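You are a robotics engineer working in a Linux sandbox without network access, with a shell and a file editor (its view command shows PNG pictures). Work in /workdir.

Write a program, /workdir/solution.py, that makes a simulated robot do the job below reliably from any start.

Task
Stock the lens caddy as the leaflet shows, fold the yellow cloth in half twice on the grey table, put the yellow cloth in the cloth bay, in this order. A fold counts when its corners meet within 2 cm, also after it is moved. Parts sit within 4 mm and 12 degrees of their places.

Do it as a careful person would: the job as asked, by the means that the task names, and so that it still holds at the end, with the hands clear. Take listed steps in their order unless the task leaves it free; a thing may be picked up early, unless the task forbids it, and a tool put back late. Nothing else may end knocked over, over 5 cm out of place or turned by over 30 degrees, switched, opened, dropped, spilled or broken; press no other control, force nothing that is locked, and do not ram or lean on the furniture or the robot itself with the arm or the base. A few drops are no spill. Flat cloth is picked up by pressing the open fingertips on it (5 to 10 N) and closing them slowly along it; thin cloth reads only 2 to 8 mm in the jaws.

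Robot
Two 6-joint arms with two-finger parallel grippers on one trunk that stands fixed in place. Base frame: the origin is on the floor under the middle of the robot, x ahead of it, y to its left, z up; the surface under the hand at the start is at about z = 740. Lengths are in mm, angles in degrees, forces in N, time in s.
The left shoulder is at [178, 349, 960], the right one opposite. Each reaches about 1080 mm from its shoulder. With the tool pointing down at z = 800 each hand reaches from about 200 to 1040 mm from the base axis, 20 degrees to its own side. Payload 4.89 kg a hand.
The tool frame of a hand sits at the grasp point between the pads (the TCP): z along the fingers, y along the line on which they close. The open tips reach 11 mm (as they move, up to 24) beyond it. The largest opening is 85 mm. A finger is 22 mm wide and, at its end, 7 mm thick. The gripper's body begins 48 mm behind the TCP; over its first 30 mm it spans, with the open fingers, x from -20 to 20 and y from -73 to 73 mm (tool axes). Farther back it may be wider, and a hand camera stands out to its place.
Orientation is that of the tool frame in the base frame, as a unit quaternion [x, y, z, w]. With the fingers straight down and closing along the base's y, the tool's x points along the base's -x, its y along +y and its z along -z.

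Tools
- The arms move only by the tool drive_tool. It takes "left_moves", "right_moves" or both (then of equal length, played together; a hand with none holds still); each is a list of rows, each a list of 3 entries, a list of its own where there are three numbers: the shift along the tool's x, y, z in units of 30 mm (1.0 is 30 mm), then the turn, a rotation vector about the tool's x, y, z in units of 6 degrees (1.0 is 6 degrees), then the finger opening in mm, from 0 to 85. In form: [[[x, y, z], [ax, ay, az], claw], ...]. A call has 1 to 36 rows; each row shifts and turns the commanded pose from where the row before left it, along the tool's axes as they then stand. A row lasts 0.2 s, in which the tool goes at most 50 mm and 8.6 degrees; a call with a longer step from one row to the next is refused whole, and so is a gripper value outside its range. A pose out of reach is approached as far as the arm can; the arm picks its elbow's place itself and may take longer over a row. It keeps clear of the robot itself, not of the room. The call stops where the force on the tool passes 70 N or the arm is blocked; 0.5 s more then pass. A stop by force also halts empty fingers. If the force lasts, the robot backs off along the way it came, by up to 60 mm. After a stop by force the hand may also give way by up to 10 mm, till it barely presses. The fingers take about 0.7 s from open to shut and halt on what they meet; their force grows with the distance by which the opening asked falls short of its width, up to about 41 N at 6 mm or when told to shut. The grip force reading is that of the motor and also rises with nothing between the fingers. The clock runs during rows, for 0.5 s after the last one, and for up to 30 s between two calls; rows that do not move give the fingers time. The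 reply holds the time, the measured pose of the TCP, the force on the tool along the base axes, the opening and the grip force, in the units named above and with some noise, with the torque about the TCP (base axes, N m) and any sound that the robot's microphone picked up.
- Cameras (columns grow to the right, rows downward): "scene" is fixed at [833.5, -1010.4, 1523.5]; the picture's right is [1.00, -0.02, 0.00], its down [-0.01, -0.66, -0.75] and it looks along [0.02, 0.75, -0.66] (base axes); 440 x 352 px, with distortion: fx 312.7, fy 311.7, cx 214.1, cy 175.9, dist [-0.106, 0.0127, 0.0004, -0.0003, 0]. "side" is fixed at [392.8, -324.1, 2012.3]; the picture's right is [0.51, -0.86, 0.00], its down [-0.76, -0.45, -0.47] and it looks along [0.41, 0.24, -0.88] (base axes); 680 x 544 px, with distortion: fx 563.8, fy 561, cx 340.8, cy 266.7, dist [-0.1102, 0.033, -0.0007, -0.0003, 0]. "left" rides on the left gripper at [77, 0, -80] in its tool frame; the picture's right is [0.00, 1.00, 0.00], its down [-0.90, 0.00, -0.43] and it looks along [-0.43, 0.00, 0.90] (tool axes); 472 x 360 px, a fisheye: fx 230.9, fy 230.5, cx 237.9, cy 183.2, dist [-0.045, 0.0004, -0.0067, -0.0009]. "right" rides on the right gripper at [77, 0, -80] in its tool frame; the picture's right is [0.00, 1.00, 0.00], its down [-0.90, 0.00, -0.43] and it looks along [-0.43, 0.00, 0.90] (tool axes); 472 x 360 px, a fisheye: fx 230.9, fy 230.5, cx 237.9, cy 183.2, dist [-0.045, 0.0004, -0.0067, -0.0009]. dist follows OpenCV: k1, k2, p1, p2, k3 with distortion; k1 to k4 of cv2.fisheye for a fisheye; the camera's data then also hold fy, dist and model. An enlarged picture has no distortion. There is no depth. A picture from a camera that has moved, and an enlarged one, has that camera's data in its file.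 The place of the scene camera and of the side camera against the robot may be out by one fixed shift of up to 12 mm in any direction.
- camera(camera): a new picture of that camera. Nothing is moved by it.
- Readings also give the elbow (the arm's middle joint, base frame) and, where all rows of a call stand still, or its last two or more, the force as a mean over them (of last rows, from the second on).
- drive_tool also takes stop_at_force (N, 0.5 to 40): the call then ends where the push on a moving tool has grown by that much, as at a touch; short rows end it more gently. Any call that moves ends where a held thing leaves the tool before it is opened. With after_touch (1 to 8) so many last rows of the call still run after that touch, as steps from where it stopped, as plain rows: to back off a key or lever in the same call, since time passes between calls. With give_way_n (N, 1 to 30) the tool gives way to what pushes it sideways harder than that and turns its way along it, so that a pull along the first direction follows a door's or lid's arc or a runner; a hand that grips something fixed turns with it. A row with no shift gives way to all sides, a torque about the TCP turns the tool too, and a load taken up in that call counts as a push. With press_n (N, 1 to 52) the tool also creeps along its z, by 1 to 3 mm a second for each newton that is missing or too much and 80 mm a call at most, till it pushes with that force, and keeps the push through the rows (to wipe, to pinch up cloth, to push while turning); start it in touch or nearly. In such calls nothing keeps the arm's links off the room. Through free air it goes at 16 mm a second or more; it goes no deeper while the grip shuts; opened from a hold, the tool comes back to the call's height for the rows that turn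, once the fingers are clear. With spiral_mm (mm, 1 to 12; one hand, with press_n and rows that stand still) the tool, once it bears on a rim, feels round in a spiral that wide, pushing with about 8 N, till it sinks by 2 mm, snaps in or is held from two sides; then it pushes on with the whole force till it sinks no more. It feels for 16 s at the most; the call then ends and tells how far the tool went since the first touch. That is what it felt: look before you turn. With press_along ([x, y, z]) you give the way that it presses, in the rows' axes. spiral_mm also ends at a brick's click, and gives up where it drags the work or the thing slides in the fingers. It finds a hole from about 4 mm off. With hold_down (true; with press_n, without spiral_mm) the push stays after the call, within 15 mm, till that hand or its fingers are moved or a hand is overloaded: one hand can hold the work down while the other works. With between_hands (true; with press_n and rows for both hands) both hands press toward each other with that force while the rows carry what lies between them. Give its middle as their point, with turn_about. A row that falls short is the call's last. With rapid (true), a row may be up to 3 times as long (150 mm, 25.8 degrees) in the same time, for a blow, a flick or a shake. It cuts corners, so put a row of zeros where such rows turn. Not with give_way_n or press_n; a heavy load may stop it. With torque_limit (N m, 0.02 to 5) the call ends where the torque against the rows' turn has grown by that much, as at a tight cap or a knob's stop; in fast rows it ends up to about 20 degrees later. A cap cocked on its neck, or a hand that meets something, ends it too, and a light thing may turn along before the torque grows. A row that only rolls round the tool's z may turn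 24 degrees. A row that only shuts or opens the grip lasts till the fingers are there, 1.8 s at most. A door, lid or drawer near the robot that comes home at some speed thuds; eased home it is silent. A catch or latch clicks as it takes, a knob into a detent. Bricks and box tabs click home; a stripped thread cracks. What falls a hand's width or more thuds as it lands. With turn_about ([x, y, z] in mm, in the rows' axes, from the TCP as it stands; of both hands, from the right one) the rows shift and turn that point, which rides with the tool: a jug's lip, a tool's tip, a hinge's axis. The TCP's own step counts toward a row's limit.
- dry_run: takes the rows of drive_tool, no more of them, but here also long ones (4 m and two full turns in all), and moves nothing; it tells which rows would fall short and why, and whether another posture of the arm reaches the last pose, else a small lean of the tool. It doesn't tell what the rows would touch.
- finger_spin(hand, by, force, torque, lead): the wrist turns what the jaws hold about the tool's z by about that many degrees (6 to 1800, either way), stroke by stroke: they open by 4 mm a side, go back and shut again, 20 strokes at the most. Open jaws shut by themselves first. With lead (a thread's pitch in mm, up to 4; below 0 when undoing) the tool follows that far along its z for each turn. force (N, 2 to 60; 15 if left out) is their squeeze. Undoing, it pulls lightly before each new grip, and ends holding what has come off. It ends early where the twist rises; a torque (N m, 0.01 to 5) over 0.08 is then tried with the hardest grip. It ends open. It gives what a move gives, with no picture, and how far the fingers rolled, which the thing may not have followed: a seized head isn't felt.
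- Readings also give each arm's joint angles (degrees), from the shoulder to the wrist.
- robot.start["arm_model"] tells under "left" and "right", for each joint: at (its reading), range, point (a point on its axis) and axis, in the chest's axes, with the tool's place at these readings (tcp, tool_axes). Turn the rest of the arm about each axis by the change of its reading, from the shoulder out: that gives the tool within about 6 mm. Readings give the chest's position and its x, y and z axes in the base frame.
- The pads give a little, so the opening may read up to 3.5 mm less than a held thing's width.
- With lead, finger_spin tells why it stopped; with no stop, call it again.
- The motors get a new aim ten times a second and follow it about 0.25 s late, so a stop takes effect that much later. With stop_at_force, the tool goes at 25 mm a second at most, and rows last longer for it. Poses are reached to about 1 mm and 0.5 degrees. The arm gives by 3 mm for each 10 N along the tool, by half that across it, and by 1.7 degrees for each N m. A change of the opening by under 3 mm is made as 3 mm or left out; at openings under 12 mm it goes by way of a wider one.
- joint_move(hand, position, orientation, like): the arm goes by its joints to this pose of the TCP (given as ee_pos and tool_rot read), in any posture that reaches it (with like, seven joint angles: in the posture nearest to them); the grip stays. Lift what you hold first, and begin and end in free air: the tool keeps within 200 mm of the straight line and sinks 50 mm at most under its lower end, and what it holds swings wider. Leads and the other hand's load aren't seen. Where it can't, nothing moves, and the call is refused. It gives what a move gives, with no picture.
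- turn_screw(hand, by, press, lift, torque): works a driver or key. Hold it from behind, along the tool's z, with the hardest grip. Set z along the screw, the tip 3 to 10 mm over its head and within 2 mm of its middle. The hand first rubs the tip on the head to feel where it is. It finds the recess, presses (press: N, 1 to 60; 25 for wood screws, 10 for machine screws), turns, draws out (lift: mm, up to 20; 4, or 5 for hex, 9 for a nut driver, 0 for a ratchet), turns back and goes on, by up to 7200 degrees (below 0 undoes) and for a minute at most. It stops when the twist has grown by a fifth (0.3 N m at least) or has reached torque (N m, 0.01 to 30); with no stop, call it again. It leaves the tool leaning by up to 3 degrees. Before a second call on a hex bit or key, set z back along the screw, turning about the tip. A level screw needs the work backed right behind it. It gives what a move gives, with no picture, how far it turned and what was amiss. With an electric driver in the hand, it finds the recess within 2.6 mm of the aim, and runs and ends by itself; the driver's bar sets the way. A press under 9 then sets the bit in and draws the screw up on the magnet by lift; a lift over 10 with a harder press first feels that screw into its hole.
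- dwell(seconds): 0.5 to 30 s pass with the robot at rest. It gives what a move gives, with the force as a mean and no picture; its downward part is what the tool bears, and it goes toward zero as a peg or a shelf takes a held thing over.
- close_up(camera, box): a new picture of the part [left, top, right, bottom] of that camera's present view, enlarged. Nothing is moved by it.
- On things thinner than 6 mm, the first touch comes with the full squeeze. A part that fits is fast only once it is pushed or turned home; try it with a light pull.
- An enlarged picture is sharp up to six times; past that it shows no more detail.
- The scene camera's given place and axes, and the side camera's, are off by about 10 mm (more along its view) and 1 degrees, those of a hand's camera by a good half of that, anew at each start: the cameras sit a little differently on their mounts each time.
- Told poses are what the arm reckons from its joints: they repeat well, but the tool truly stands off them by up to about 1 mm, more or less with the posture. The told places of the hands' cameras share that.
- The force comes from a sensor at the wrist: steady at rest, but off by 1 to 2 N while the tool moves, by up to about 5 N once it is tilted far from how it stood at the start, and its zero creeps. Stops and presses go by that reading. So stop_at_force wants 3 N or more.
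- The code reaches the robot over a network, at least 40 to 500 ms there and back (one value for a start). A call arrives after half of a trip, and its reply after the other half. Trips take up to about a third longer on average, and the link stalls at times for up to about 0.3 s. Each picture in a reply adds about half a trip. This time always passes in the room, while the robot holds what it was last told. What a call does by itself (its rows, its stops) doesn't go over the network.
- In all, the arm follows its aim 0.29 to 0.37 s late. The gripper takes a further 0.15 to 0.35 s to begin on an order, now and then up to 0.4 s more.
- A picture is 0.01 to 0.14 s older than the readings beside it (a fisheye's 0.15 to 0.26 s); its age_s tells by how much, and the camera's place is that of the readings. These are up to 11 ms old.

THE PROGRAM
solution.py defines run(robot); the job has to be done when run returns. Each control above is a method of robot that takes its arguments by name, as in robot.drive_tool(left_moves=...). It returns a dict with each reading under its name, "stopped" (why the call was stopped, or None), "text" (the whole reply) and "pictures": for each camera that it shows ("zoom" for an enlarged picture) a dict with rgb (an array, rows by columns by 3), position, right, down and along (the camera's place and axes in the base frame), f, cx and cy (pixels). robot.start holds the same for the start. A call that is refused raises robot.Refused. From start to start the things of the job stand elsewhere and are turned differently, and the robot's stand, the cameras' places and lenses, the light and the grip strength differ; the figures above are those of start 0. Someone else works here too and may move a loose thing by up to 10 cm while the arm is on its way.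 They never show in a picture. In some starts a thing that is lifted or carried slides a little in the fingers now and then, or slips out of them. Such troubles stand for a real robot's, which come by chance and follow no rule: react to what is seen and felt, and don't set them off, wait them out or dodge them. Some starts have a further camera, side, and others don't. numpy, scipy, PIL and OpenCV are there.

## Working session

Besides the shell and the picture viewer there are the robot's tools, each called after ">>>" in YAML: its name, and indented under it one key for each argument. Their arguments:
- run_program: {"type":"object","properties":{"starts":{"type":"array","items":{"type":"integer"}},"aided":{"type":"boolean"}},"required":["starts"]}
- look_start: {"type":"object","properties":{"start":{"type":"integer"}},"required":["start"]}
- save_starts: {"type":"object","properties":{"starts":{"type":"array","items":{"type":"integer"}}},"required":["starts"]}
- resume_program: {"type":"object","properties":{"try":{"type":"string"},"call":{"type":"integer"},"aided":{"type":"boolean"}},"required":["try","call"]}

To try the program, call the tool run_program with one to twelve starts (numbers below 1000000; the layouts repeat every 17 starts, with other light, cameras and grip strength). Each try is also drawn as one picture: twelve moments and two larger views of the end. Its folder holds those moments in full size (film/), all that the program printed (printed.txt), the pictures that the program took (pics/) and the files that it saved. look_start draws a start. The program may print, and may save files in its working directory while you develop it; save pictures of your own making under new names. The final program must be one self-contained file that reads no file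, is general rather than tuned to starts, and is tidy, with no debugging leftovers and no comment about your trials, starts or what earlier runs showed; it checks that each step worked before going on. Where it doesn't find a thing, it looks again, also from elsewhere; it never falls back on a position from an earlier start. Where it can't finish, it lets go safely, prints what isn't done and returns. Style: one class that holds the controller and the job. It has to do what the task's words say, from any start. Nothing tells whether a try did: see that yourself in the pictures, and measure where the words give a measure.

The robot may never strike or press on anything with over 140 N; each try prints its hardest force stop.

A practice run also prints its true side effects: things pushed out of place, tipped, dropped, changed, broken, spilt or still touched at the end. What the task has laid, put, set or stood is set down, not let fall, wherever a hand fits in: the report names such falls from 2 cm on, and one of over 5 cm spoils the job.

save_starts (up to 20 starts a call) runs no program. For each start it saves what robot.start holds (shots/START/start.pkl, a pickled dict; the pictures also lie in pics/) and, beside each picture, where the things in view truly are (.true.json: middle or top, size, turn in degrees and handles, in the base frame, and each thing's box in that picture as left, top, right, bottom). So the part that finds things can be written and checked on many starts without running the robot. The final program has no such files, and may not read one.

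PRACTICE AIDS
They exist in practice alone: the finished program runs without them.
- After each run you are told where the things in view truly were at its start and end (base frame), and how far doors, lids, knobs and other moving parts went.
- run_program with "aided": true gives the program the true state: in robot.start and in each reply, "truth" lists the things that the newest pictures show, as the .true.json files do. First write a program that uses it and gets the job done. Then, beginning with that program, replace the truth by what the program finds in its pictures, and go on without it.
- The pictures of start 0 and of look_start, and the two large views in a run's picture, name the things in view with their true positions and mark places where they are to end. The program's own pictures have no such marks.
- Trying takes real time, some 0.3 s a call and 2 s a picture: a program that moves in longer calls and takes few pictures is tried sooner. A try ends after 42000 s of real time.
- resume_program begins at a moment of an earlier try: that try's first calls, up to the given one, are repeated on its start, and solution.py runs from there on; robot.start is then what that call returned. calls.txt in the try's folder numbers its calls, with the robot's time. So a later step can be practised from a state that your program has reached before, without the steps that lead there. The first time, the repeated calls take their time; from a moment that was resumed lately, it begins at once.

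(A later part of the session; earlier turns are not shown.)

```bash
cd /workdir && cp -r src src_old_0755 && cat src/00_head.py src/05_init.py src/10_motion.py src/15_room.py
```

```text
"""Stock the lens caddy, fold the yellow cloth twice and lay it in the cloth bay.

Lengths are in mm and angles in degrees. A hand's pose is the array
[x, y, z, yaw, pitch, roll] in the base frame: at zero angles the fingers point
down, close along y and have the camera behind them; pitch leans the fingers
ahead and roll leans them to the left. A body is a pair (origin, rotation).
"""
from itertools import combinations, islice, product

import cv2
import numpy as np
from scipy import ndimage
from scipy.optimize import least_squares
from scipy.spatial.transform import Rotation

HANDS = ("left", "right")
WORKER = "left"
SIDE = {"left": 1.0, "right": -1.0}
OTHER = {"left": "right", "right": "left"}
HOME = {hand: np.array([430.0, SIDE[hand] * 480, 1080.0, 0, 0, 0]) for hand in HANDS}
UP = np.array([0.0, 0.0, 1.0])
AROUND = np.vstack([np.eye(3), -np.eye(3)])
FINGERS_DOWN = Rotation.from_quat([0, 1, 0, 0])
TABLE_Z = 740.0
TRAVEL_Z = 930.0
# A carried part's foot passes this high over the table: above the tallest part in its hole.
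CARRY = 114.0
# Above this height the window's frame stands out over the table's back edge.
WINDOW_Z, WINDOW_FRAME = 1170.0, 40.0

# The hand's camera: its place and a line of sight that passes the fingers (tool frame).
CAMERA_PLACE = np.array([77.0, 0.0, -80.0])
SIGHT = np.array([-0.17, 0.0, 0.985])
# Yaw, distance, lean and side step of the views that tell how a camera sits on its mount.
CALIBRATION_VIEWS = ((0, 310, 0, 130), (0, 310, 0, -130), (-60, 300, -20, 0), (-125, 220, 0, 0),
                     (0, 215, 0, 0), (0, 330, 25, 0), (70, 300, -15, 0), (125, 220, 0, 0))

# The arm: tool to wrist, the wrist's two offsets, and the span of the two long links.
WRIST_BACK, WRIST_ASIDE, WRIST_AHEAD, ARM_SPAN = 242.0, 134.0, 100.0, 817.0
# The wrist's first joint has to stay ahead of or above this point, as x and z from the shoulder's axis.
TRUNK_CORNER = np.array([205.0, -100.0])

# Balls (x, y, z in the tool frame, and radius) that fill a nearly shut hand and its camera.
HAND_BALLS = np.array([(0, y, z, radius) for z, aside, radius in ((8, 12, 16), (-20, 22, 22), (-55, 42, 26))
                       for y in (-aside, aside)]
                      + [(0, 0, -100, 46), (0, 0, -145, 46), (50, 0, -92, 26), (80, 0, -87, 32)], float)
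ARM_GAP = 25.0
LEANS = [lean for lean in product(range(-48, 49, 8), repeat=2) if np.hypot(*lean) < 52]
# Both hands work best near this place.
WORKPLACE = np.array([450.0, 0.0, TABLE_Z])

# The caddy, in its own frame: x across it, y towards the cloth bay, z up from the table.
CADDY_HALF = np.array([91.0, 158.0])
CADDY_TOP, CADDY_FLOOR, FOAM_TOP = 27.5, 4.0, 22.0
FOAM_MIDDLE = np.array([0.0, -86.0, FOAM_TOP])
BAY_MIDDLE = np.array([0.0, 69.0, CADDY_FLOOR])
BAY_HALF = np.array([87.0, 85.0])

# The parts in the leaflet's order. hole: x, y and radius in the caddy's frame.
# profile: (height, radius, colour from there on) up the outline of the round part.
# hold: height of the fingertips over the part's foot, and the width that they meet.
# mark: the colour that tells the part from afar, if it has one, and the height of its middle.
PARTS = {
    "spare lens": dict(
        hole=(-55.0, -54.0, 27.0), hold=(26.0, 52.0), mark=("dusky", 32.0),
        profile=[(0, 25, "black"), (2, 26, "black"), (40.5, 26, "black"), (42, 24.5, "brown"),
                 (42, 21, "black"), (38, 21, "any")]),
    "air blower": dict(
        hole=(10.0, -54.0, 21.0), hold=(29.5, 39.0), mark=("orange", 32.0),
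        profile=[(0, 17.5, "orange"), (6, 19.5, "orange"), (41.5, 19.5, "orange"), (55, 15.5, "orange"),
                 (63.5, 6.2, "black"), (98, 2, "black")]),
    "wipes tin": dict(
        hole=(64.0, -54.0, 16.0), hold=(34.0, 31.0), mark=(None, 28.0),
        profile=[(0, 15, "steel"), (23.5, 15, "white"), (44, 15, "steel"), (44, 15.5, "steel"),
                 (54, 15.5, "steel"), (56, 14.8, "steel")]),
    "lens fluid bottle": dict(
        hole=(-64.0, -124.0, 17.0), hold=(30.0, 32.0), mark=("green", 34.0),
        profile=[(0, 16, "white"), (20.5, 16, "green"), (47, 16, "white"), (51.5, 16, "white"),
                 (58.5, 7.5, "green"), (72, 7.5, "green"), (80, 3.5, "green")]),
    "swab tube": dict(
        hole=(-15.0, -124.0, 13.0), hold=(50.0, 26.0), mark=("red", 72.0),
        profile=[(0, 12, "white"), (63.5, 12, "red"), (63.5, 13, "red"), (75, 13, "red"), (76, 12, "red")]),
    "lens brush": dict(
        hole=(27.0, -124.0, 10.0), hold=(28.0, 18.0), mark=("yellow", 22.0),
        profile=[(0, 9, "yellow"), (44, 9, "yellow"), (45, 7.5, "steel"), (57, 7.5, "brown"),
                 (68, 9.5, "brown"), (76, 7.5, "brown")]),
    "inspection torch": dict(
        hole=(68.0, -124.0, 12.0), hold=(44.0, 17.0), mark=("purple", 37.0),
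        profile=[(0, 11, "purple"), (17.5, 11, "purple"), (26, 8.5, "purple"), (71, 8.5, "purple"),
                 (74, 7, "purple")]),
}
# The parts are sought this far from the table's left edge.
PARTS_REACH = 800.0
# A part that stops less than this above its place is in its hole and has only slid in the fingers.
SUNK = 9.0
# How far the jaws shut past a part's width to hold it, and open past it to let it go.
SQUEEZE, RELEASE = 5.5, 8.0

# The cloth's side, and the opening with which the fingertips are set on it.
CLOTH, PINCH = 250.0, 32.0
# How high the hands come in over it, and how far it is drawn along the table.
HOVER, DRAG = 80.0, 45.0
# How high the fingertips hold it where it is drawn along and set down.
LOW = 12.0
# How far the cloth is made to stand out over the table's edge, and how far from its corners it is clamped.
TAB, INSET = 18.0, 14.0
# The opening with which the fingertips slide it, and how far below the table's top the lower one comes in to clamp it.
STRADDLE, UNDER = 80.0, 35.0
# How far before and above the edge that fingertip stands as the jaws shut.
GAP = 3.0
# The hands' way in a fold, as distance from the table's edge, height, and swing from their lean in the clamp:
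# till the cloth hangs before the table, till its end has been drawn in, and back over the fold.
FOLD_HANG = ((0, 40, 0), (20, 160, -25), (-25, 270, -35))
FOLD_DRAW = ((-30, 125, -35), (60, 115, -35), (200, 115, -30))
# That leaves its end this far from the edge, and farther by as much as the jaws hold of it.
TRAILING = 25.0
# From there on the distance counts from where the corners meet.
FOLD_BACK = ((110, 115, -25), (55, 85, -12), (22, 50, 0))
FOLD_DOWN = ((10, 28, 0), (4, 10, 0))
# Where a fold is given up: over the edge again to lay it out flat, or, if it has slipped from a hand, up and down over the table.
LAY_OUT = ((70, 250, -35), (-25, 270, -35), (-30, 125, -35), (40, 50, -35), (215, 24, -40), (240, 10, -45))
SET_DOWN = ((0, 370, -30), (110, 370, -30), (110, 200, -30), (200, 15, -35))
# The hand's way up with the folded cloth.
STOW_LIFT = ((-3, 35, 0), (50, 150, -25), (60, 235, -35))
# The hand's way over the bay's wall: distance from the bay's middle, height and swing.
OVER_WALL = ((120, 235, -35), (120, 150, -35), (110, 110, -35), (50, 70, -28), (-10, 45, -18), (-35, CADDY_FLOOR + 10, -10))
# How often it may be handled: in all, and for one fold before it is laid out anew.
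MOST_STEPS, MOST_TRIES = 60, 6

# The leaflet's easel: half its width, its depth, and how far back and up its top edge lies.
EASEL_HALF, EASEL_DEPTH, EASEL_TOP = 210.0, 195.0, np.array([150.0, 0.0, 265.0])

# Hue range, least saturation and least brightness (the table's is 1) of each colour.
COLOURS = {
    "red": (-15, 12, 0.4, 0.3), "orange": (13, 33, 0.55, 0.35), "yellow": (36, 68, 0.36, 0.2),
    "green": (120, 165, 0.29, 0.25), "blue": (200, 236, 0.4, 0.15), "violet": (242, 268, 0.22, 0.05),
    "purple": (272, 320, 0.3, 0.15),
}


class Job:
    """The controller of both arms and the job that they do."""

    class Unfinished(Exception):
        """A step could not be done."""

    def __init__(self, robot):
        self.robot = robot
        self.now = robot.start
        chest = np.array(self.now["chest position"], float)
        self.shoulder = {hand: chest + self.now["arm_model"][hand]["point"][0] for hand in HANDS}
        self.opening = {hand: 85.0 for hand in HANDS}
        self.mount = {hand: np.zeros(6) for hand in HANDS}
        self.skews = {hand: [] for hand in HANDS}
        self.grey = {hand: np.full(3, 150.0) for hand in HANDS}
        self.lens = {}
        for hand in HANDS:
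            pose, picture = self.pose(hand), self.now["pictures"][hand]
            back = self.attitude(pose).inv()
            self.lens[hand] = {**picture, **{key: back.apply(picture[key]) for key in ("right", "down", "along")},
                               "position": CAMERA_PLACE}
        self.table = None
        self.caddy = None
        self.parts = {}
        self.stocked = set()
        self.held = None
        self.in_hand = None
        self.slant = 0.0
        self.heap = np.zeros((0, 3))
        self.leaflet = None
        self.clutter = np.zeros((0, 4))
        self.free = None
        self.pinched = {}
        self.clamped = {}
        self.facing = 0.0
        self.station = None
        self.span = 0.0
        self.released = []
        self.missed = []
        self.last_area = 0.0
        self.steps = []
        self.folds = 0
        self.open_heading = 0.0
        self.tries = 0
        self.stowed = False
        self.chance = np.random.default_rng(0)

    # ------------------------------------------------------------------ motion

    @staticmethod
    def attitude(pose):
        """The tool's rotation at a pose."""
        return Rotation.from_euler("ZYX", [pose[3], -pose[4], pose[5]], degrees=True) * FINGERS_DOWN

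    @staticmethod
    def turn(angle):
        return Rotation.from_euler("z", angle, degrees=True)

    @staticmethod
    def heading(way):
        return np.degrees(np.arctan2(way[1], way[0]))

    @staticmethod
    def unit(way):
        return way / np.maximum(np.linalg.norm(way, axis=-1, keepdims=True), 1e-9)

    @staticmethod
    def wrap(angle, around=0.0):
        return (angle - around + 180.0) % 360.0 - 180.0 + around

    def bearing(self, hand, wrist):
        """The heading of the arm's plane when its wrist is at that point."""
        out = wrist[:2] - self.shoulder[hand][:2]
        aside = np.arcsin(min(1.0, WRIST_ASIDE / np.linalg.norm(out)))
        return self.heading(out) + SIDE[hand] * np.degrees(aside)

    def pose(self, hand):
        """The measured pose of a hand."""
        return self.pose_of(hand, self.now[hand + "_ee_pos"], Rotation.from_quat(self.now[hand + "_tool_rot"]))

    def pose_of(self, hand, place, rotation):
        yaw, pitch, roll = (rotation * FINGERS_DOWN.inv()).as_euler("ZYX", degrees=True)
        return np.r_[place, self.wrap(yaw, self.bearing(hand, np.asarray(place, float))), -pitch, roll]

    def spare_reach(self, hand, pose):
        """How much farther the arm could stretch at this pose; below zero it can't take it."""
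        along = self.attitude(pose).apply(UP)
        wrist = pose[:3] - WRIST_BACK * along
        bearing = self.bearing(hand, wrist)
        if abs(pose[3] - bearing) > 155:
            return -100.0
        aside = self.turn(bearing).apply([0.0, 1.0, 0.0])
        link = wrist - WRIST_AHEAD * self.unit(np.cross(along, aside)) - self.shoulder[hand]
        span = np.linalg.norm(link - (link @ aside) * aside)
        return min(ARM_SPAN - 10 - span, span - 195, np.max(link[::2] - TRUNK_CORNER))

    def outward(self, hand, point, yaw):
        """The pitch and roll that lean a hand at this yaw away from its shoulder by one degree."""
        return self.turn(-yaw).apply(self.unit((point - self.shoulder[hand]) * [1, 1, 0]))[:2]

    def within_reach(self, hand, pose):
        """The pose, leaning out as far as the arm needs to take it."""
        out = np.r_[0, 0, 0, 0, self.outward(hand, pose[:3], pose[3])]
        return next((pose + more * out for more in range(40) if self.spare_reach(hand, pose + more * out) > -3), pose)

    def drive(self, rows, **options):
        """Plays rows for one or both hands; returns why they were stopped, or None."""
        for first in range(0, len(next(iter(rows.values()))), 36):
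            moves = {hand + "_moves": rows[hand][first:first + 36] for hand in rows}
            self.now = self.robot.drive_tool(**moves, **options)
            if self.now["stopped"]:
                self.note("stop", self.now["stopped"][:110])
                return self.now["stopped"]
        return None

    def still(self, hand, count):
        return [[[0, 0, 0], [0, 0, 0], float(self.opening[hand])]] * count

    def move(self, ways, step=45.0, rest=0, **options):
        """Takes the hands together through their lists of poses, by step mm a row at most.

        Returns why they didn't get to the end, or None.
        """
        at = {hand: self.pose(hand) for hand in ways}
        rows = {hand: [] for hand in ways}
        for goals in zip(*ways.values()):
            legs = [self.within_reach(hand, goal) - at[hand] for hand, goal in zip(ways, goals)]
            count = max(1, *(int(np.ceil(max(np.linalg.norm(leg[:3]) / step, np.abs(leg[3:]).sum() / 8)))
                             for leg in legs))
            for hand, leg in zip(ways, legs):
                for _ in range(count):
                    back = self.attitude(at[hand]).inv()
                    at[hand] = at[hand] + leg / count
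                    swing = (back * self.attitude(at[hand])).as_rotvec(degrees=True)
                    rows[hand].append([(back.apply(leg[:3] / count) / 30).tolist(),
                                       (swing / 6).tolist(), float(self.opening[hand])])
        stopped = self.drive({hand: rows[hand] + self.still(hand, rest) for hand in ways}, **options)
        short = max(np.linalg.norm(self.pose(hand)[:3] - at[hand][:3]) for hand in ways)
        if short > 6 and not stopped: self.note("SHORT", short, *[x for hand in ways for x in (self.pose(hand), at[hand], self.spare_reach(hand, self.pose(hand)))], self.now["text"][:200])  # DEV
        return stopped or ("fell short" if short > 12 else None)

    def go(self, hand, *poses, **options):
        return self.move({hand: poses}, **options)

    def settle(self, hand, pose):
        """Takes up what a move has left between the hand and its goal."""
        for _ in range(3):
            miss = np.abs(self.pose(hand) - pose)
            if miss[:3].max() < 0.3 and miss[3:].max() < 0.3:
                break
            self.go(hand, pose, step=10.0)

    def way_to(self, hand, pose, height):
        """Poses that lead up, across above everything on the table and round the other arm to the pose; or None."""
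        here, other = self.pose(hand), self.limbs(OTHER[hand], self.pose(OTHER[hand]))

        def gaps(at):
            balls = self.limbs(hand, at)
            return np.array([self.apart(balls, other), self.apart(balls, self.clutter)])

        least = np.min([[ARM_GAP, 0], np.maximum([5, -20], gaps(pose) - 3), gaps(here) - 3], 0)
        ends = np.array([here, pose], float)
        ends[:, 2] = np.maximum(ends[:, 2], height)
        cramped = None
        for attempt in range(200):
            back = 20 * (attempt % 10)
            across = list(ends - [back, 0, 0, 0, 0, 0])
            if attempt >= 10:
                detour = np.r_[self.chance.random(3) * [-100, SIDE[hand] * 300, 150], 0, 0, 0]
                across.insert(1, across[0] + self.chance.random() * (ends[1] - ends[0]) + detour)
            way = [self.raised(here, min(70, ends[0, 2] - here[2])), *across, pose]
            reached = all(self.fits(hand, at, -8) for at in self.passed(across))
            if reached or back == 180 and cramped is None:
                if all((gaps(at) > least).all() for at in self.passed([here, *way])):
                    if reached:
                        return way[0 if back else 1:]
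                    cramped = way
        return cramped

    @staticmethod
    def passed(way):
        """Poses all along a way."""
        return np.vstack([np.linspace(first, second, 2 + int(np.abs(second - first) @ [1, 1, 1, 3, 4, 4] / 45))
                          for first, second in zip(way, way[1:])])

    def travel(self, hand, pose, height=TRAVEL_Z, **options):
        """Takes a hand to a pose over everything on the table, parking the other if that is in the way.

        Returns why it didn't get there, or None.
        """
        for _ in range(4):
            way = self.way_to(hand, pose, height)
            if way is not None:
                stopped = self.go(hand, *way, **options)
                if stopped:
                    self.go(hand, self.raised(self.pose(hand), 60))
                return stopped
            aside = self.way_to(OTHER[hand], HOME[OTHER[hand]], TRAVEL_Z)
            self.note("OTHER IN THE WAY", hand, self.pose(hand), pose, self.pose(OTHER[hand]), aside is not None)
            if aside is None:
                self.part_arms()
            else:
                self.go(OTHER[hand], *aside)
        return "blocked"

    def part_arms(self):
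        """Draws the arms away from each other in small steps, each towards its own side."""
        for _ in range(6):
            steps = []
            for _ in range(60):
                poses = {hand: self.pose(hand) + np.r_[self.chance.uniform(-35, 35), SIDE[hand] * self.chance.uniform(0, 50),
                                                       self.chance.uniform(0, 20), 0, 0, 0] for hand in HANDS}
                balls = [self.limbs(*hand) for hand in poses.items()]
                if all(self.fits(*hand, -8) for hand in poses.items()) and self.apart(np.vstack(balls), self.clutter) > 0:
                    steps.append((self.apart(*balls), poses))
            if steps:
                self.move({hand: [pose] for hand, pose in max(steps, key=lambda step: step[0])[1].items()}, step=25.0)

    def stands_at(self, hand, pose):
        return np.abs(self.pose(hand) - pose).max() < 5

    def assemble(self, poses):
        """Takes each hand to its pose, or parks it if it has none; tells whether they are there."""
        for hand in 2 * sorted(HANDS[::-1], key=lambda hand: hand in poses):
            if not self.stands_at(hand, poses.get(hand, HOME[hand])):
                self.travel(hand, poses.get(hand, HOME[hand]))
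        return all(self.stands_at(hand, pose) for hand, pose in poses.items())

    @staticmethod
    def raised(pose, by):
        return pose + np.array([0, 0, by, 0, 0, 0.0])

    def jaws(self, openings, rows=2):
        self.opening.update(openings)
        self.drive({hand: self.still(hand, rows) for hand in openings})

    def width(self, hand):
        return self.now[hand + "_gripper_width"]

    def park(self, hand):
        """Draws a hand back to its own side, out of the other's way and view."""
        if not self.stands_at(hand, HOME[hand]):
            self.travel(hand, HOME[hand])

    # ------------------------------------------------------ room round the hand

    @staticmethod
    def tip_length(opening):
        """How far the fingertips reach beyond the tool point at this opening."""
        return np.interp(opening, [0, 20, 35, 50, 65, 85], [24.3, 23.8, 22.7, 20.7, 17.5, 11.0])

    def hand_boxes(self, opening):
        """Fingers (eight boxes), palm, body and camera as low and high corners in the tool frame."""
        tip, pad = self.tip_length(opening), opening / 2
        finger = [((-11, pad, tip - 18), (11, pad + 8, tip)),
                  ((-13, pad, tip - 36), (13, pad + 15, tip - 18)),
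                  ((-18, pad, tip - 50), (18, pad + 24, tip - 36)),
                  ((-20, max(pad - 10, 0), -78), (20, max(pad + 31, 62), tip - 50))]
        mirrored = [((a[0], -b[1], a[2]), (b[0], -a[1], b[2])) for a, b in finger]
        body = [((-20, -40, -78), (20, 40, -48)), ((-42, -50, -200), (42, 50, -78)),
                ((42, -25, -112), (102, 25, -62))]
        return np.array(finger + mirrored + body, float)

    def corners(self, pose, opening):
        """The corners of the hand's boxes in the base frame."""
        boxes = self.hand_boxes(opening)
        picks = np.indices((2, 2, 2)).reshape(3, -1).T
        return pose[:3] + self.attitude(pose).apply(boxes[:, picks, [0, 1, 2]].reshape(-1, 3))

    def fits(self, hand, pose, margin=0.0, opening=None):
        """Whether the arm can take the pose and stay this far off the wall behind the table."""
        if self.spare_reach(hand, pose) < min(margin, 0):
            return False
        if self.table is None:
            return True
        wrist = pose[:3] - WRIST_BACK * self.attitude(pose).apply(UP)
        points = np.vstack([self.corners(pose, opening or self.opening[hand]), wrist + [70, 0, 60]])
        frame = np.where(points[:, 2] > WINDOW_Z, WINDOW_FRAME, 0.0)
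        return (points[:, 0] + frame).max() < self.table[1][0] - margin

    def gap(self, pose, opening, points):
        """The least distance from the hand to any of these points."""
        local = self.attitude(pose).inv().apply(points - pose[:3])
        local = local[np.linalg.norm(local, axis=1) < 230][:, None]
        boxes = self.hand_boxes(opening)
        outside = np.maximum(np.maximum(boxes[:, 0] - local, local - boxes[:, 1]), 0)
        return np.linalg.norm(outside, axis=-1).min(initial=100.0)
```

```bash
cd /workdir && cat src/72_edge.py src/75_fold.py
```

```text
    # ---------------------------------------- taking the cloth at the table's edge

    def find_edge(self):
        """Measures where exactly the table's front edge runs."""
        points = np.linspace(-220, 220, 80)[:, None] * AROUND[1]
        outline = points, np.tile(AROUND[1], (len(points), 1)), {}
        shifts = np.arange(-16.0, 17.0)[:, None] * AROUND[0]
        self.park("left")
        self.opening["right"] = 85.0
        for lane in (-150, -300, 0):
            place = np.array([self.table[0][0], lane, TABLE_Z])
            pose = self.viewpoint("right", place + [90, 0, 0], 280, 0)
            if pose is not None and not self.travel("right", pose, rest=3):
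                picture = self.look("right")
                scores = self.sweep(picture, lambda *_: outline, (place, Rotation.identity()), shifts, 1.0)
                body = place + shifts[scores.argmax()], Rotation.identity()
                body, quality = self.align(picture, lambda *_: outline, body, [2, 0, 0, 0, 0, 0])
                self.note("edge", body[0], self.table[0], quality, scores.max(), picture=picture, shape=lambda *_: outline, body=body)
                if quality > 0.5:
                    self.table[0][0] = body[0][0]
                    return
        raise self.Unfinished("the table's edge was not made out")

    def slide(self, cloth, place, along, moves):
        """Presses one hand's open fingertips on the cloth, on both sides of a place, and slides it.

        moves are the places to which that one goes, each with the angle by which the cloth has then been turned.
        Tells whether the hand got there.
        """
        plans = []
        for hand, twist in product(HANDS, (90, -90)):
            yaw = self.wrap(self.heading(along) + twist, self.bearing(hand, place))
            for options in zip(*(self.pinch_options(to, yaw + angle, STRADDLE) for to, angle in [(place, 0), *moves])):
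                cost = options[0][0] + 3 * (hand == "left") + abs(yaw + moves[-1][1] / 2 - self.bearing(hand, place)) / 60
                plans.append((cost, hand, [pose for _, pose in options]))
        for cost, hand, way in sorted(plans, key=lambda plan: plan[0]):
            if all(any(self.allowed(hand, [(cost, pose)], (0, HOVER))) for pose in self.passed(way)):
                break
        else:
            return False
        self.note("slide", hand, cost, *way)
        self.opening[hand] = STRADDLE
        if (not self.assemble({hand: self.raised(way[0], HOVER)})
                or self.go(hand, self.raised(way[0], 45), step=25.0, rest=2) or not self.unshifted(hand, cloth)):
            return False
        self.go(hand, self.raised(way[0], 20), step=15.0)
        self.go(hand, self.raised(way[0], 2), step=5.0, stop_at_force=3)
        self.drive({hand: self.still(hand, 4)}, press_n=9)
        self.cl("pressed")
        sunk = self.pose(hand)[2] - way[0][2]
        stopped = self.go(hand, *(self.raised(pose, sunk) for pose in way[1:]), step=8.0, rest=2, press_n=9)
        self.cl("slid")
        self.note("slid", self.pose(hand) - way[-1], self.now[hand + "_force"])
        self.go(hand, self.raised(self.pose(hand), 8), step=2.5)
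        self.go(hand, self.raised(self.pose(hand), HOVER), step=25.0)
        return not stopped

    def draw_in(self, cloth, side):
        """Slides the cloth that hangs over the table's edge back onto it; returns the place near which it then lies."""
        place = cloth["middle"]
        end = place + [self.table[0][0] + 24 - cloth["outline"][:, 0].min(), 0, 0]
        return end if self.slide(cloth, place, side[0] - side[1], [(end, 0)]) else place

    def best_lane(self, cloth, side, shape):
        """The y at which a side of the cloth can best be taken at the table's edge.

        shape is the cloth's outline as it will lie, from the middle of that side.
        """
        width = CLOTH / (2 if self.folds else 1)
        shape = np.vstack([shape, self.footprint((TAB, width / 2 + 15), (CLOTH if self.folds < 2 else width, width / 2 + 15))])
        shape[:, 0] = np.maximum(shape[:, 0] - TAB, 40)
        costs = {lane: abs(lane - cloth["middle"][1]) / 12 + 2 * max(0, 20 - self.leeway(shape + [self.table[0][0], lane, 0]).min())
                 for lane in range(-300, 41, 20)}
        best = np.inf, side[:, 1].mean()
        for lane in sorted(costs, key=costs.get):
            if costs[lane] < best[0] and (self.folds < 2 or best[0] == np.inf):
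                best = min(best, (costs[lane] + (self.plan_fold(lane, width) if self.folds < 2 else self.plan_stow(lane))[0], lane))
        return best[1]

    def offer(self, cloth, side):
        """Slides the cloth till a side stands out over the table's edge, where the hands can best take it.

        Returns the place near which it then lies.
        """
        place, angle = cloth["middle"], -self.heading(self.inward(cloth, side))
        outline = np.insert(cloth["outline"][::12] - place[:2], 2, 0, axis=1)
        back = self.turn(angle).apply(np.r_[place[:2] - side.mean(0), 0])
        lane = self.best_lane(cloth, side, back + self.turn(angle).apply(outline))
        end = np.array([self.table[0][0] - TAB - (self.folds == 2), lane, TABLE_Z]) + back
        moves = [(end, angle)]
        if abs(angle) > 15:
            swept = np.vstack([self.turn(part).apply(outline) for part in np.linspace(0, angle, 8)])
            spots = self.plane(self.table[0], self.table[1], 10.0, TABLE_Z).reshape(-1, 3)
            costs = (np.linalg.norm(spots - place, axis=1) + np.linalg.norm(spots - end, axis=1)) / 12
            spots, costs = spots[costs < costs.min() + 40], costs[costs < costs.min() + 40]
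            spot = spots[np.argmin(costs + 2 * np.maximum(0, 8 - self.leeway(spots[:, None] + swept).min(1)))]
            moves = [(spot, 0), (spot, angle), *moves]
        _, short, long = self.rectangle(cloth)
        along = long if np.linalg.norm(long) > 1.4 * np.linalg.norm(short) else side[0] - side[1]
        if not self.slide(cloth, place, along, moves):
            return place
        self.open_heading += angle
        return end

    def face_pose(self, hand, flat, place, heading=0.0, swing=0.0, tilt=0.0, opening=0.0):
        """The pose that has the lower fingertip at a place.

        flat is the tool's rotation as it clamps a cloth that lies straight ahead. From there it is tilted
        about the line on which it closes, swung further over, and turned to a heading.
        """
        across = flat.inv().apply(AROUND[1])
        tip = np.array([0, -np.sign(flat.apply(AROUND[1])[0]) * opening / 2, self.tip_length(opening)])
        tip += 11 * abs(across[2]) * self.unit(UP - across[2] * across)
        rotation = Rotation.from_euler("ZY", [heading, -swing], degrees=True) * flat * Rotation.from_euler("y", tilt, degrees=True)
        return self.pose_of(hand, place - rotation.apply(tip), rotation)

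    def clamp_options(self, hand, y, sides):
        """Costs and poses at which a hand clamps the cloth at the table's edge, with its camera on one of these sides."""
        options, place = [], np.array([self.table[0][0] - GAP, y, TABLE_Z + 10])
        for side, lean, tilt in product(sides, (42, 38, 34), range(-30, 31, 10)):
            flat = Rotation.from_euler("YX", [-lean, tilt], degrees=True) * self.attitude([0, 0, 0, -90 * side, 0, 0])
            if self.fits(hand, self.face_pose(hand, flat, place - [35, 0, 45], opening=85.0)):
                options.append(((42 - lean) ** 2 / 4 + abs(tilt) / 3 + tilt ** 2 / 100, self.face_pose(hand, flat, place)))
        return options

    def face_stance(self, flats, middle, heading, swing, span, give=24):
        """The cost and the poses of holding the clamped cloth in this way; the hands may give by some degrees."""
        options = {}
        for hand, flat in flats.items():
            place = middle + self.turn(heading).apply([0, SIDE[hand] * span / 2, 0])
            options[hand] = [(abs(more) / 3 + abs(tilt), self.face_pose(hand, flat, place, heading, swing + more, tilt))
                             for more, tilt in product(range(-give, give + 1, 6), repeat=2)]
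        return self.easiest(options)

    def route(self, flats, stations, span):
        """The costs and the poses of holding the clamped cloth on its way from the first station through the others."""
        return [self.face_stance(flats, at[:3], *at[3:], span) for at in self.stages([np.r_[station] for station in stations])]

    def carry(self, *stations, **options):
        """Takes the clamped cloth through stations of middle, heading and swing; tells whether it got there."""
        ways = [poses for _, poses in self.route(self.clamped, (self.station, *stations), self.span)]
        if None in ways:
            self.note("NO FACE STANCE", stations)
            return False
        self.station = stations[-1]
        return not self.move({hand: [way[hand] for way in ways] for hand in self.clamped}, **options) and self.holds_cloth()

    def stations(self, way, origin, heading=0.0):
        """The stations of a way that is given as steps ahead and up, and swings, from a place and along a heading."""
        return [(origin + self.turn(heading).apply([ahead, 0, up]), heading, swing) for ahead, up, swing in way]

    def work_jaws(self, openings):
        """Takes the clamping jaws through these openings while their lower fingertips stay at their places."""
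        rows = {}
        for hand, flat in self.clamped.items():
            lower = -np.sign(flat.apply(AROUND[1])[0])
            tips = np.array([[0, lower * opening / 2, self.tip_length(opening)] for opening in [self.opening[hand], *openings]])
            rows[hand] = [[(-step / 30).tolist(), [0, 0, 0], float(opening)] for step, opening in zip(np.diff(tips, axis=0), openings)]
            self.opening[hand] = float(openings[-1])
        self.drive(rows)

    def at_edge(self, flats, lanes, *steps):
        """The open hands' ways, each at its y, through steps ahead of the table's edge and up from it."""
        return {hand: [self.face_pose(hand, flat, np.array([self.table[0][0] + ahead, lanes[hand], TABLE_Z + up]), opening=85.0)
                       for ahead, up in steps] for hand, flat in flats.items()}

    def approach(self, cloth, flats, lanes):
        """Brings the open hands before the cloth at the table's edge; tells whether it still lies there."""
        self.opening.update({hand: 85.0 for hand in flats})
        return (self.assemble({hand: way[0] for hand, way in self.at_edge(flats, lanes, (-35, 70)).items()})
                and not self.move(self.at_edge(flats, lanes, (-35, 10)), step=25.0, rest=2)
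                and all(self.unshifted(hand, cloth) for hand in flats))

    def clamp(self, flats, lanes):
        """Shuts the jaws across the cloth where it stands out over the table's edge.

        The lower finger comes up from below. Tells whether they hold it.
        """
        if (self.move(self.at_edge(flats, lanes, (-35, -UNDER), (-12, -UNDER)), step=12.0)
                or self.move(self.at_edge(flats, lanes, (-GAP, -UNDER)), step=4.0, rest=1, stop_at_force=6)
                or self.move(self.at_edge(flats, lanes, (-GAP, GAP)), step=5.0, rest=1, stop_at_force=6)):
            self.move(self.at_edge(flats, lanes, (-35, -UNDER), (-35, 70)), step=15.0)
            return False
        self.dev_peek("risen")
        self.clamped = flats
        self.station = np.array([self.table[0][0] - GAP, np.mean(list(lanes.values())), TABLE_Z + GAP]), 0.0, 0.0
        self.span = np.ptp(list(lanes.values()))
        self.work_jaws(np.r_[np.arange(77, 20, -8), 15, 9, np.zeros(7)])
        self.dev_peek("shut")
        self.note("clamped", self.folds, *[x for hand in flats for x in (hand, self.width(hand), self.now[hand + "_grip_force"], self.now[hand + "_force"])])
        if not self.holds_cloth():
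            self.unclamp(32)
        return bool(self.clamped)

    def unclamp(self, back):
        """Opens the clamping jaws and draws the lower fingers from under the cloth, this far back and then up."""
        self.work_jaws([0, 8, 14, 20, 20, 20])
        self.dev_peek("opened")
        hands, self.clamped = list(self.clamped), {}
        way = self.turn(self.station[1]).apply([-back, 0, 0])
        self.move({hand: [self.pose(hand) + np.r_[way + (36 - back) * UP, 0, 0, 0]] for hand in hands}, step=4.0)
        self.dev_peek("drawn")
        self.move({hand: [self.raised(self.pose(hand), HOVER)] for hand in hands}, step=20.0)

    # ------------------------------------------------- folding it and stowing it

    def plan_fold(self, lane, width):
        """The cost of folding a cloth of this width at this y, and the rotation in which each hand clamps it."""
        span = width - 2 * INSET
        cost, poses = self.easiest({hand: self.clamp_options(hand, lane + SIDE[hand] * span / 2, [SIDE[hand]]) for hand in HANDS})
        if poses is None:
            return cost, None
        flats = {hand: self.attitude(pose) for hand, pose in poses.items()}
        farthest = self.stations(FOLD_DRAW, np.array([self.table[0][0], lane, TABLE_Z]))[-1]
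        return cost + self.face_stance(flats, *farthest, span)[0] / 2, flats

    def corner_ways(self, hand, heading):
        """The ways out of the cloth's corner on the robot's side and a hand's, if the cloth lies along a heading."""
        return self.turn(heading).apply([[-1, 0, 0], [0, SIDE[hand], 0]])

    def see_corner(self, hand, guess, heading):
        """That corner near a guess, as the hand's camera shows it; or None.

        Returns where on the table it appears, the cloth's points round it, and the camera's place.
        """
        ways = self.corner_ways(hand, heading)
        grid = np.r_[guess[:2], TABLE_Z + 2] + self.plane((-60, -80), (60, 50), 1.0, 0)[..., :2] @ ways
        picture = self.look(hand, grid[::20, ::20])
        mask = self.cloth_mask(picture, self.project(picture, grid), 300)
        self.keep("free", dict(p=picture, guess=guess, t=self.truth("yellow cloth")))
        if mask is None:
            return None
        reach = grid[mask] @ ways.sum(0)
        corner = grid[mask][reach >= reach.max() - 2].mean(0)
        self.note("free", picture=picture, marks=corner)
        return corner, grid[mask], picture["eye"]

    def tab_corners(self, cloth, side):
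        """Where the corners of the side that stands out over the table's edge would be if they didn't droop.

        The cloth's map and the hands' cameras show them from different directions. None if they can't be clamped.
        """
        edge, corners = self.table[0][0], []
        for hand, mapped in zip(HANDS, side):
            view = self.see_corner(hand, mapped, 0)
            if view is None:
                return None
            rays = np.array([np.r_[mapped, TABLE_Z + 2] - cloth["eye"], view[2] - view[0]])
            x, y, z = view[2] - np.linalg.lstsq(rays.T, view[2] - cloth["eye"], rcond=None)[0][1] * rays[1]
            corners.append([edge - 1 - np.sign(edge - x) * np.hypot(edge - x, z - TABLE_Z - 2), y, TABLE_Z])
            self.note("tab", hand, edge - x, z - TABLE_Z, y, mapped, view[0], "L", edge - corners[-1][0])
        corners = np.array(corners)
        return corners if np.abs([edge - TAB - 2 - corners[:, 0], side[:, 1] - corners[:, 1]]).max() < 11 else None

    def fold(self, cloth, side):
        """Folds the cloth, whose near side stands out over the table's edge, in half.

        It is lifted by that side's corners and its other half is drawn in over the edge, which smooths it.
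        Returns the place near which it then lies.
        """
        def lanes(corners):
            return {hand: corner[1] - SIDE[hand] * INSET for hand, corner in zip(HANDS, corners)}

        origin = np.array([self.table[0][0], side[:, 1].mean(), TABLE_Z])
        cost, flats = self.plan_fold(origin[1], np.ptp(side[:, 1]))
        self.note("fold", cost, side - [origin[0], 0], *[self.pose_of(hand, origin, flat)[3:] for hand, flat in (flats or {}).items()])
        corners = self.tab_corners(cloth, side) if flats and self.approach(cloth, flats, lanes(side)) else None
        if corners is None or not self.clamp(flats, lanes(corners)):
            return cloth["middle"]
        origin[1] = self.station[0][1]
        if not (self.carry(*self.stations(FOLD_HANG, origin), step=20.0, rest=5) and not self.dev_peek("hang")
                and self.carry(*self.stations(FOLD_DRAW, origin), step=18.0, rest=3)
                and self.bring_corners_together(corners - origin + [GAP, 0, 0])):
            return self.give_up()
        self.dev_peek("placed")
        self.open_heading = self.open_heading + self.station[1] if self.folds else 180.0
        self.folds, self.tries = self.folds + 1, 0
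        self.unclamp(32)
        return self.station[0] + [50, 0, 0]

    def bring_corners_together(self, held):
        """Lays the held corners, given from the middle between the fingertips, back on those that lie on the table.

        Those shift as the cloth bends over, so they are looked at anew on the way. Tells whether they lay well.
        """
        free = np.array([self.table[0][0] + TRAILING, self.station[0][1], TABLE_Z]) + held * [-1, 1, 0]
        # A cloth that is folded once has its own corners only on its open side.
        shares = 0.5 + self.folds * np.sign(np.sin(np.radians(self.open_heading))) * np.array([0.5, -0.5])
        for way, step, most in ((FOLD_BACK, 12.0, 13), (FOLD_DOWN, 5.0, 20), (FOLD_DOWN[-1:], 3.0, 20)):
            self.dev_peek("look")
            views = [self.see_corner(hand, guess, self.station[1]) for hand, guess in zip(HANDS, free)]
            if None in views:
                return False
            guesses, free = free, np.array([corner for corner, _, _ in views])
            heading = self.heading(free[0] - free[1]) - self.heading(held[0] - held[1])
            flaws = [self.bluntness(points, corner, self.corner_ways(hand, heading))
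                     for hand, share, (corner, points, _) in zip(HANDS, shares, views) if share]
            flaws += [abs(np.linalg.norm(held[0] - held[1]) - np.linalg.norm(free[0] - free[1])), (free - guesses)[:, 0].max() - 9]
            self.dev_free(free[:, :2], flaws, (free - guesses)[:, :2])
            meeting = shares @ (free - self.turn(heading).apply(held)) + [2 * self.folds, 0, 3 * self.folds - 2]
            if max(flaws) > most + 8 * self.slack() or not self.carry(*self.stations(way, meeting, heading), step=step, rest=3):
                return False
        return True

    def give_up(self):
        """Lays the clamped cloth down behind the table's edge, where there is most room; returns the place near which it then lies."""
        self.tries += 1
        self.note("GIVE UP", *[self.width(hand) for hand in self.clamped])
        way, plans = LAY_OUT if len(self.clamped) > 1 and self.holds_cloth() else SET_DOWN, []
        for lane in range(-300, 41, 40):
            stations = self.stations(way, np.array([self.table[0][0], lane, TABLE_Z]))
            room = self.leeway(stations[-1][0] + self.footprint((10, 140), (-150, 140))).min()
            costs = [min(cost, 300) for cost, _ in self.route(self.clamped, stations, self.span)]
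            plans.append((np.mean(costs) + max(costs) / 2 + abs(lane - self.station[0][1]) / 30 + max(0, 20 - room), stations))
        for station in min(plans, key=lambda plan: plan[0])[1]:
            self.carry(station, step=15.0)
        self.unclamp(0)
        return self.station[0] - [100, 0, 0]

    def misfit(self, cloth):
        """How far the cloth's outline is from that of a neatly folded one. Up to 1 it will do."""
        seen = 2 * np.linalg.norm(self.rectangle(cloth)[1:], axis=1)
        gaps = (seen.prod() - cloth["area"] * CLOTH ** 2) / seen.sum()
        self.note("misfit", seen, gaps, cloth["area"], np.percentile(cloth["height"][cloth["depth"] > 4], [5, 50, 95, 99]))
        sides, leeway, most = ([129.5, 258], [6, 12], 8) if self.folds == 1 else ([130, 131], [7.5, 8], 5)
        return max(*(np.abs(seen - sides) / leeway), gaps / most)

    def plan_stow(self, lane):
        """The cost of stowing the cloth that lies at this y, and how: the hand's rotation in the clamp, its y, and the stations.

        The cloth is held a little aside of its middle, towards its corners.
        """
        aside = 20 * np.sin(np.radians(self.open_heading))
        origin, plans = np.array([self.table[0][0], lane + aside, TABLE_Z]), []
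        for hand in HANDS:
            for cost, pose, _ in islice(self.allowed(hand, self.clamp_options(hand, origin[1], (1, -1)), (0,)), 10):
                flats = {hand: self.attitude(pose)}
                for way in self.caddy[1].apply(AROUND[[0, 1, 3]]):
                    middle = self.in_caddy(BAY_MIDDLE * [1, 1, 0]) + aside * np.cross(UP, way)
                    stations = self.stations(STOW_LIFT, origin) + self.stations(OVER_WALL, middle, self.wrap(self.heading(way), -30))
                    plans.append((cost + 3 * self.face_stance(flats, *stations[-1], 0)[0], flats, stations))
        best = np.inf, None, None, None
        for cost, flats, stations in sorted(plans, key=lambda plan: plan[0]):
            if cost < best[0] - 5:
                costs = [cost for cost, _ in self.route(flats, stations, 0)]
                best = min(best, (cost + np.mean(costs), flats, origin[1], stations), key=lambda plan: plan[0])
        return best

    def stow(self, cloth, side):
        """Takes the folded cloth by its open side, which stands out over the table's edge, and lays it into the bay.

        Returns the place near which it then lies.
        """
        self.check_room()
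        cost, flats, lane, stations = self.plan_stow(side[:, 1].mean())
        self.note("stow", cost, lane, side - [self.table[0][0], 0], flats and [(h, self.pose_of(h, WORKPLACE, f)[3:]) for h, f in flats.items()], stations and stations[-1])
        if flats is None or np.abs(self.table[0][0] - TAB - 2 - side[:, 0]).max() > 9:
            return cloth["middle"]
        lanes = dict.fromkeys(flats, lane)
        if not (self.approach(cloth, flats, lanes) and self.clamp(flats, lanes)):
            return cloth["middle"]
        if not (self.carry(*stations[:3], step=15.0, rest=3) and not self.dev_peek("hang")
                and self.carry(*stations[3:5], step=20.0, rest=3)):
            return self.give_up()
        self.dev_peek("wall")
        self.carry(*stations[5:], step=10.0, rest=2)
        self.dev_peek("placed")
        self.unclamp(14)
        return self.in_caddy(BAY_MIDDLE)

    def in_bay(self, cloth):
        """Whether the cloth lies on the bay's floor, within its walls."""
        outline = np.c_[cloth["outline"], np.full(len(cloth["outline"]), TABLE_Z)]
        local = self.caddy[1].inv().apply(outline - self.caddy[0]) - BAY_MIDDLE
        self.note("in bay", local[:, :2].min(0), local[:, :2].max(0))
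        return (np.abs(local[:, :2]) < BAY_HALF + 2).all()
```

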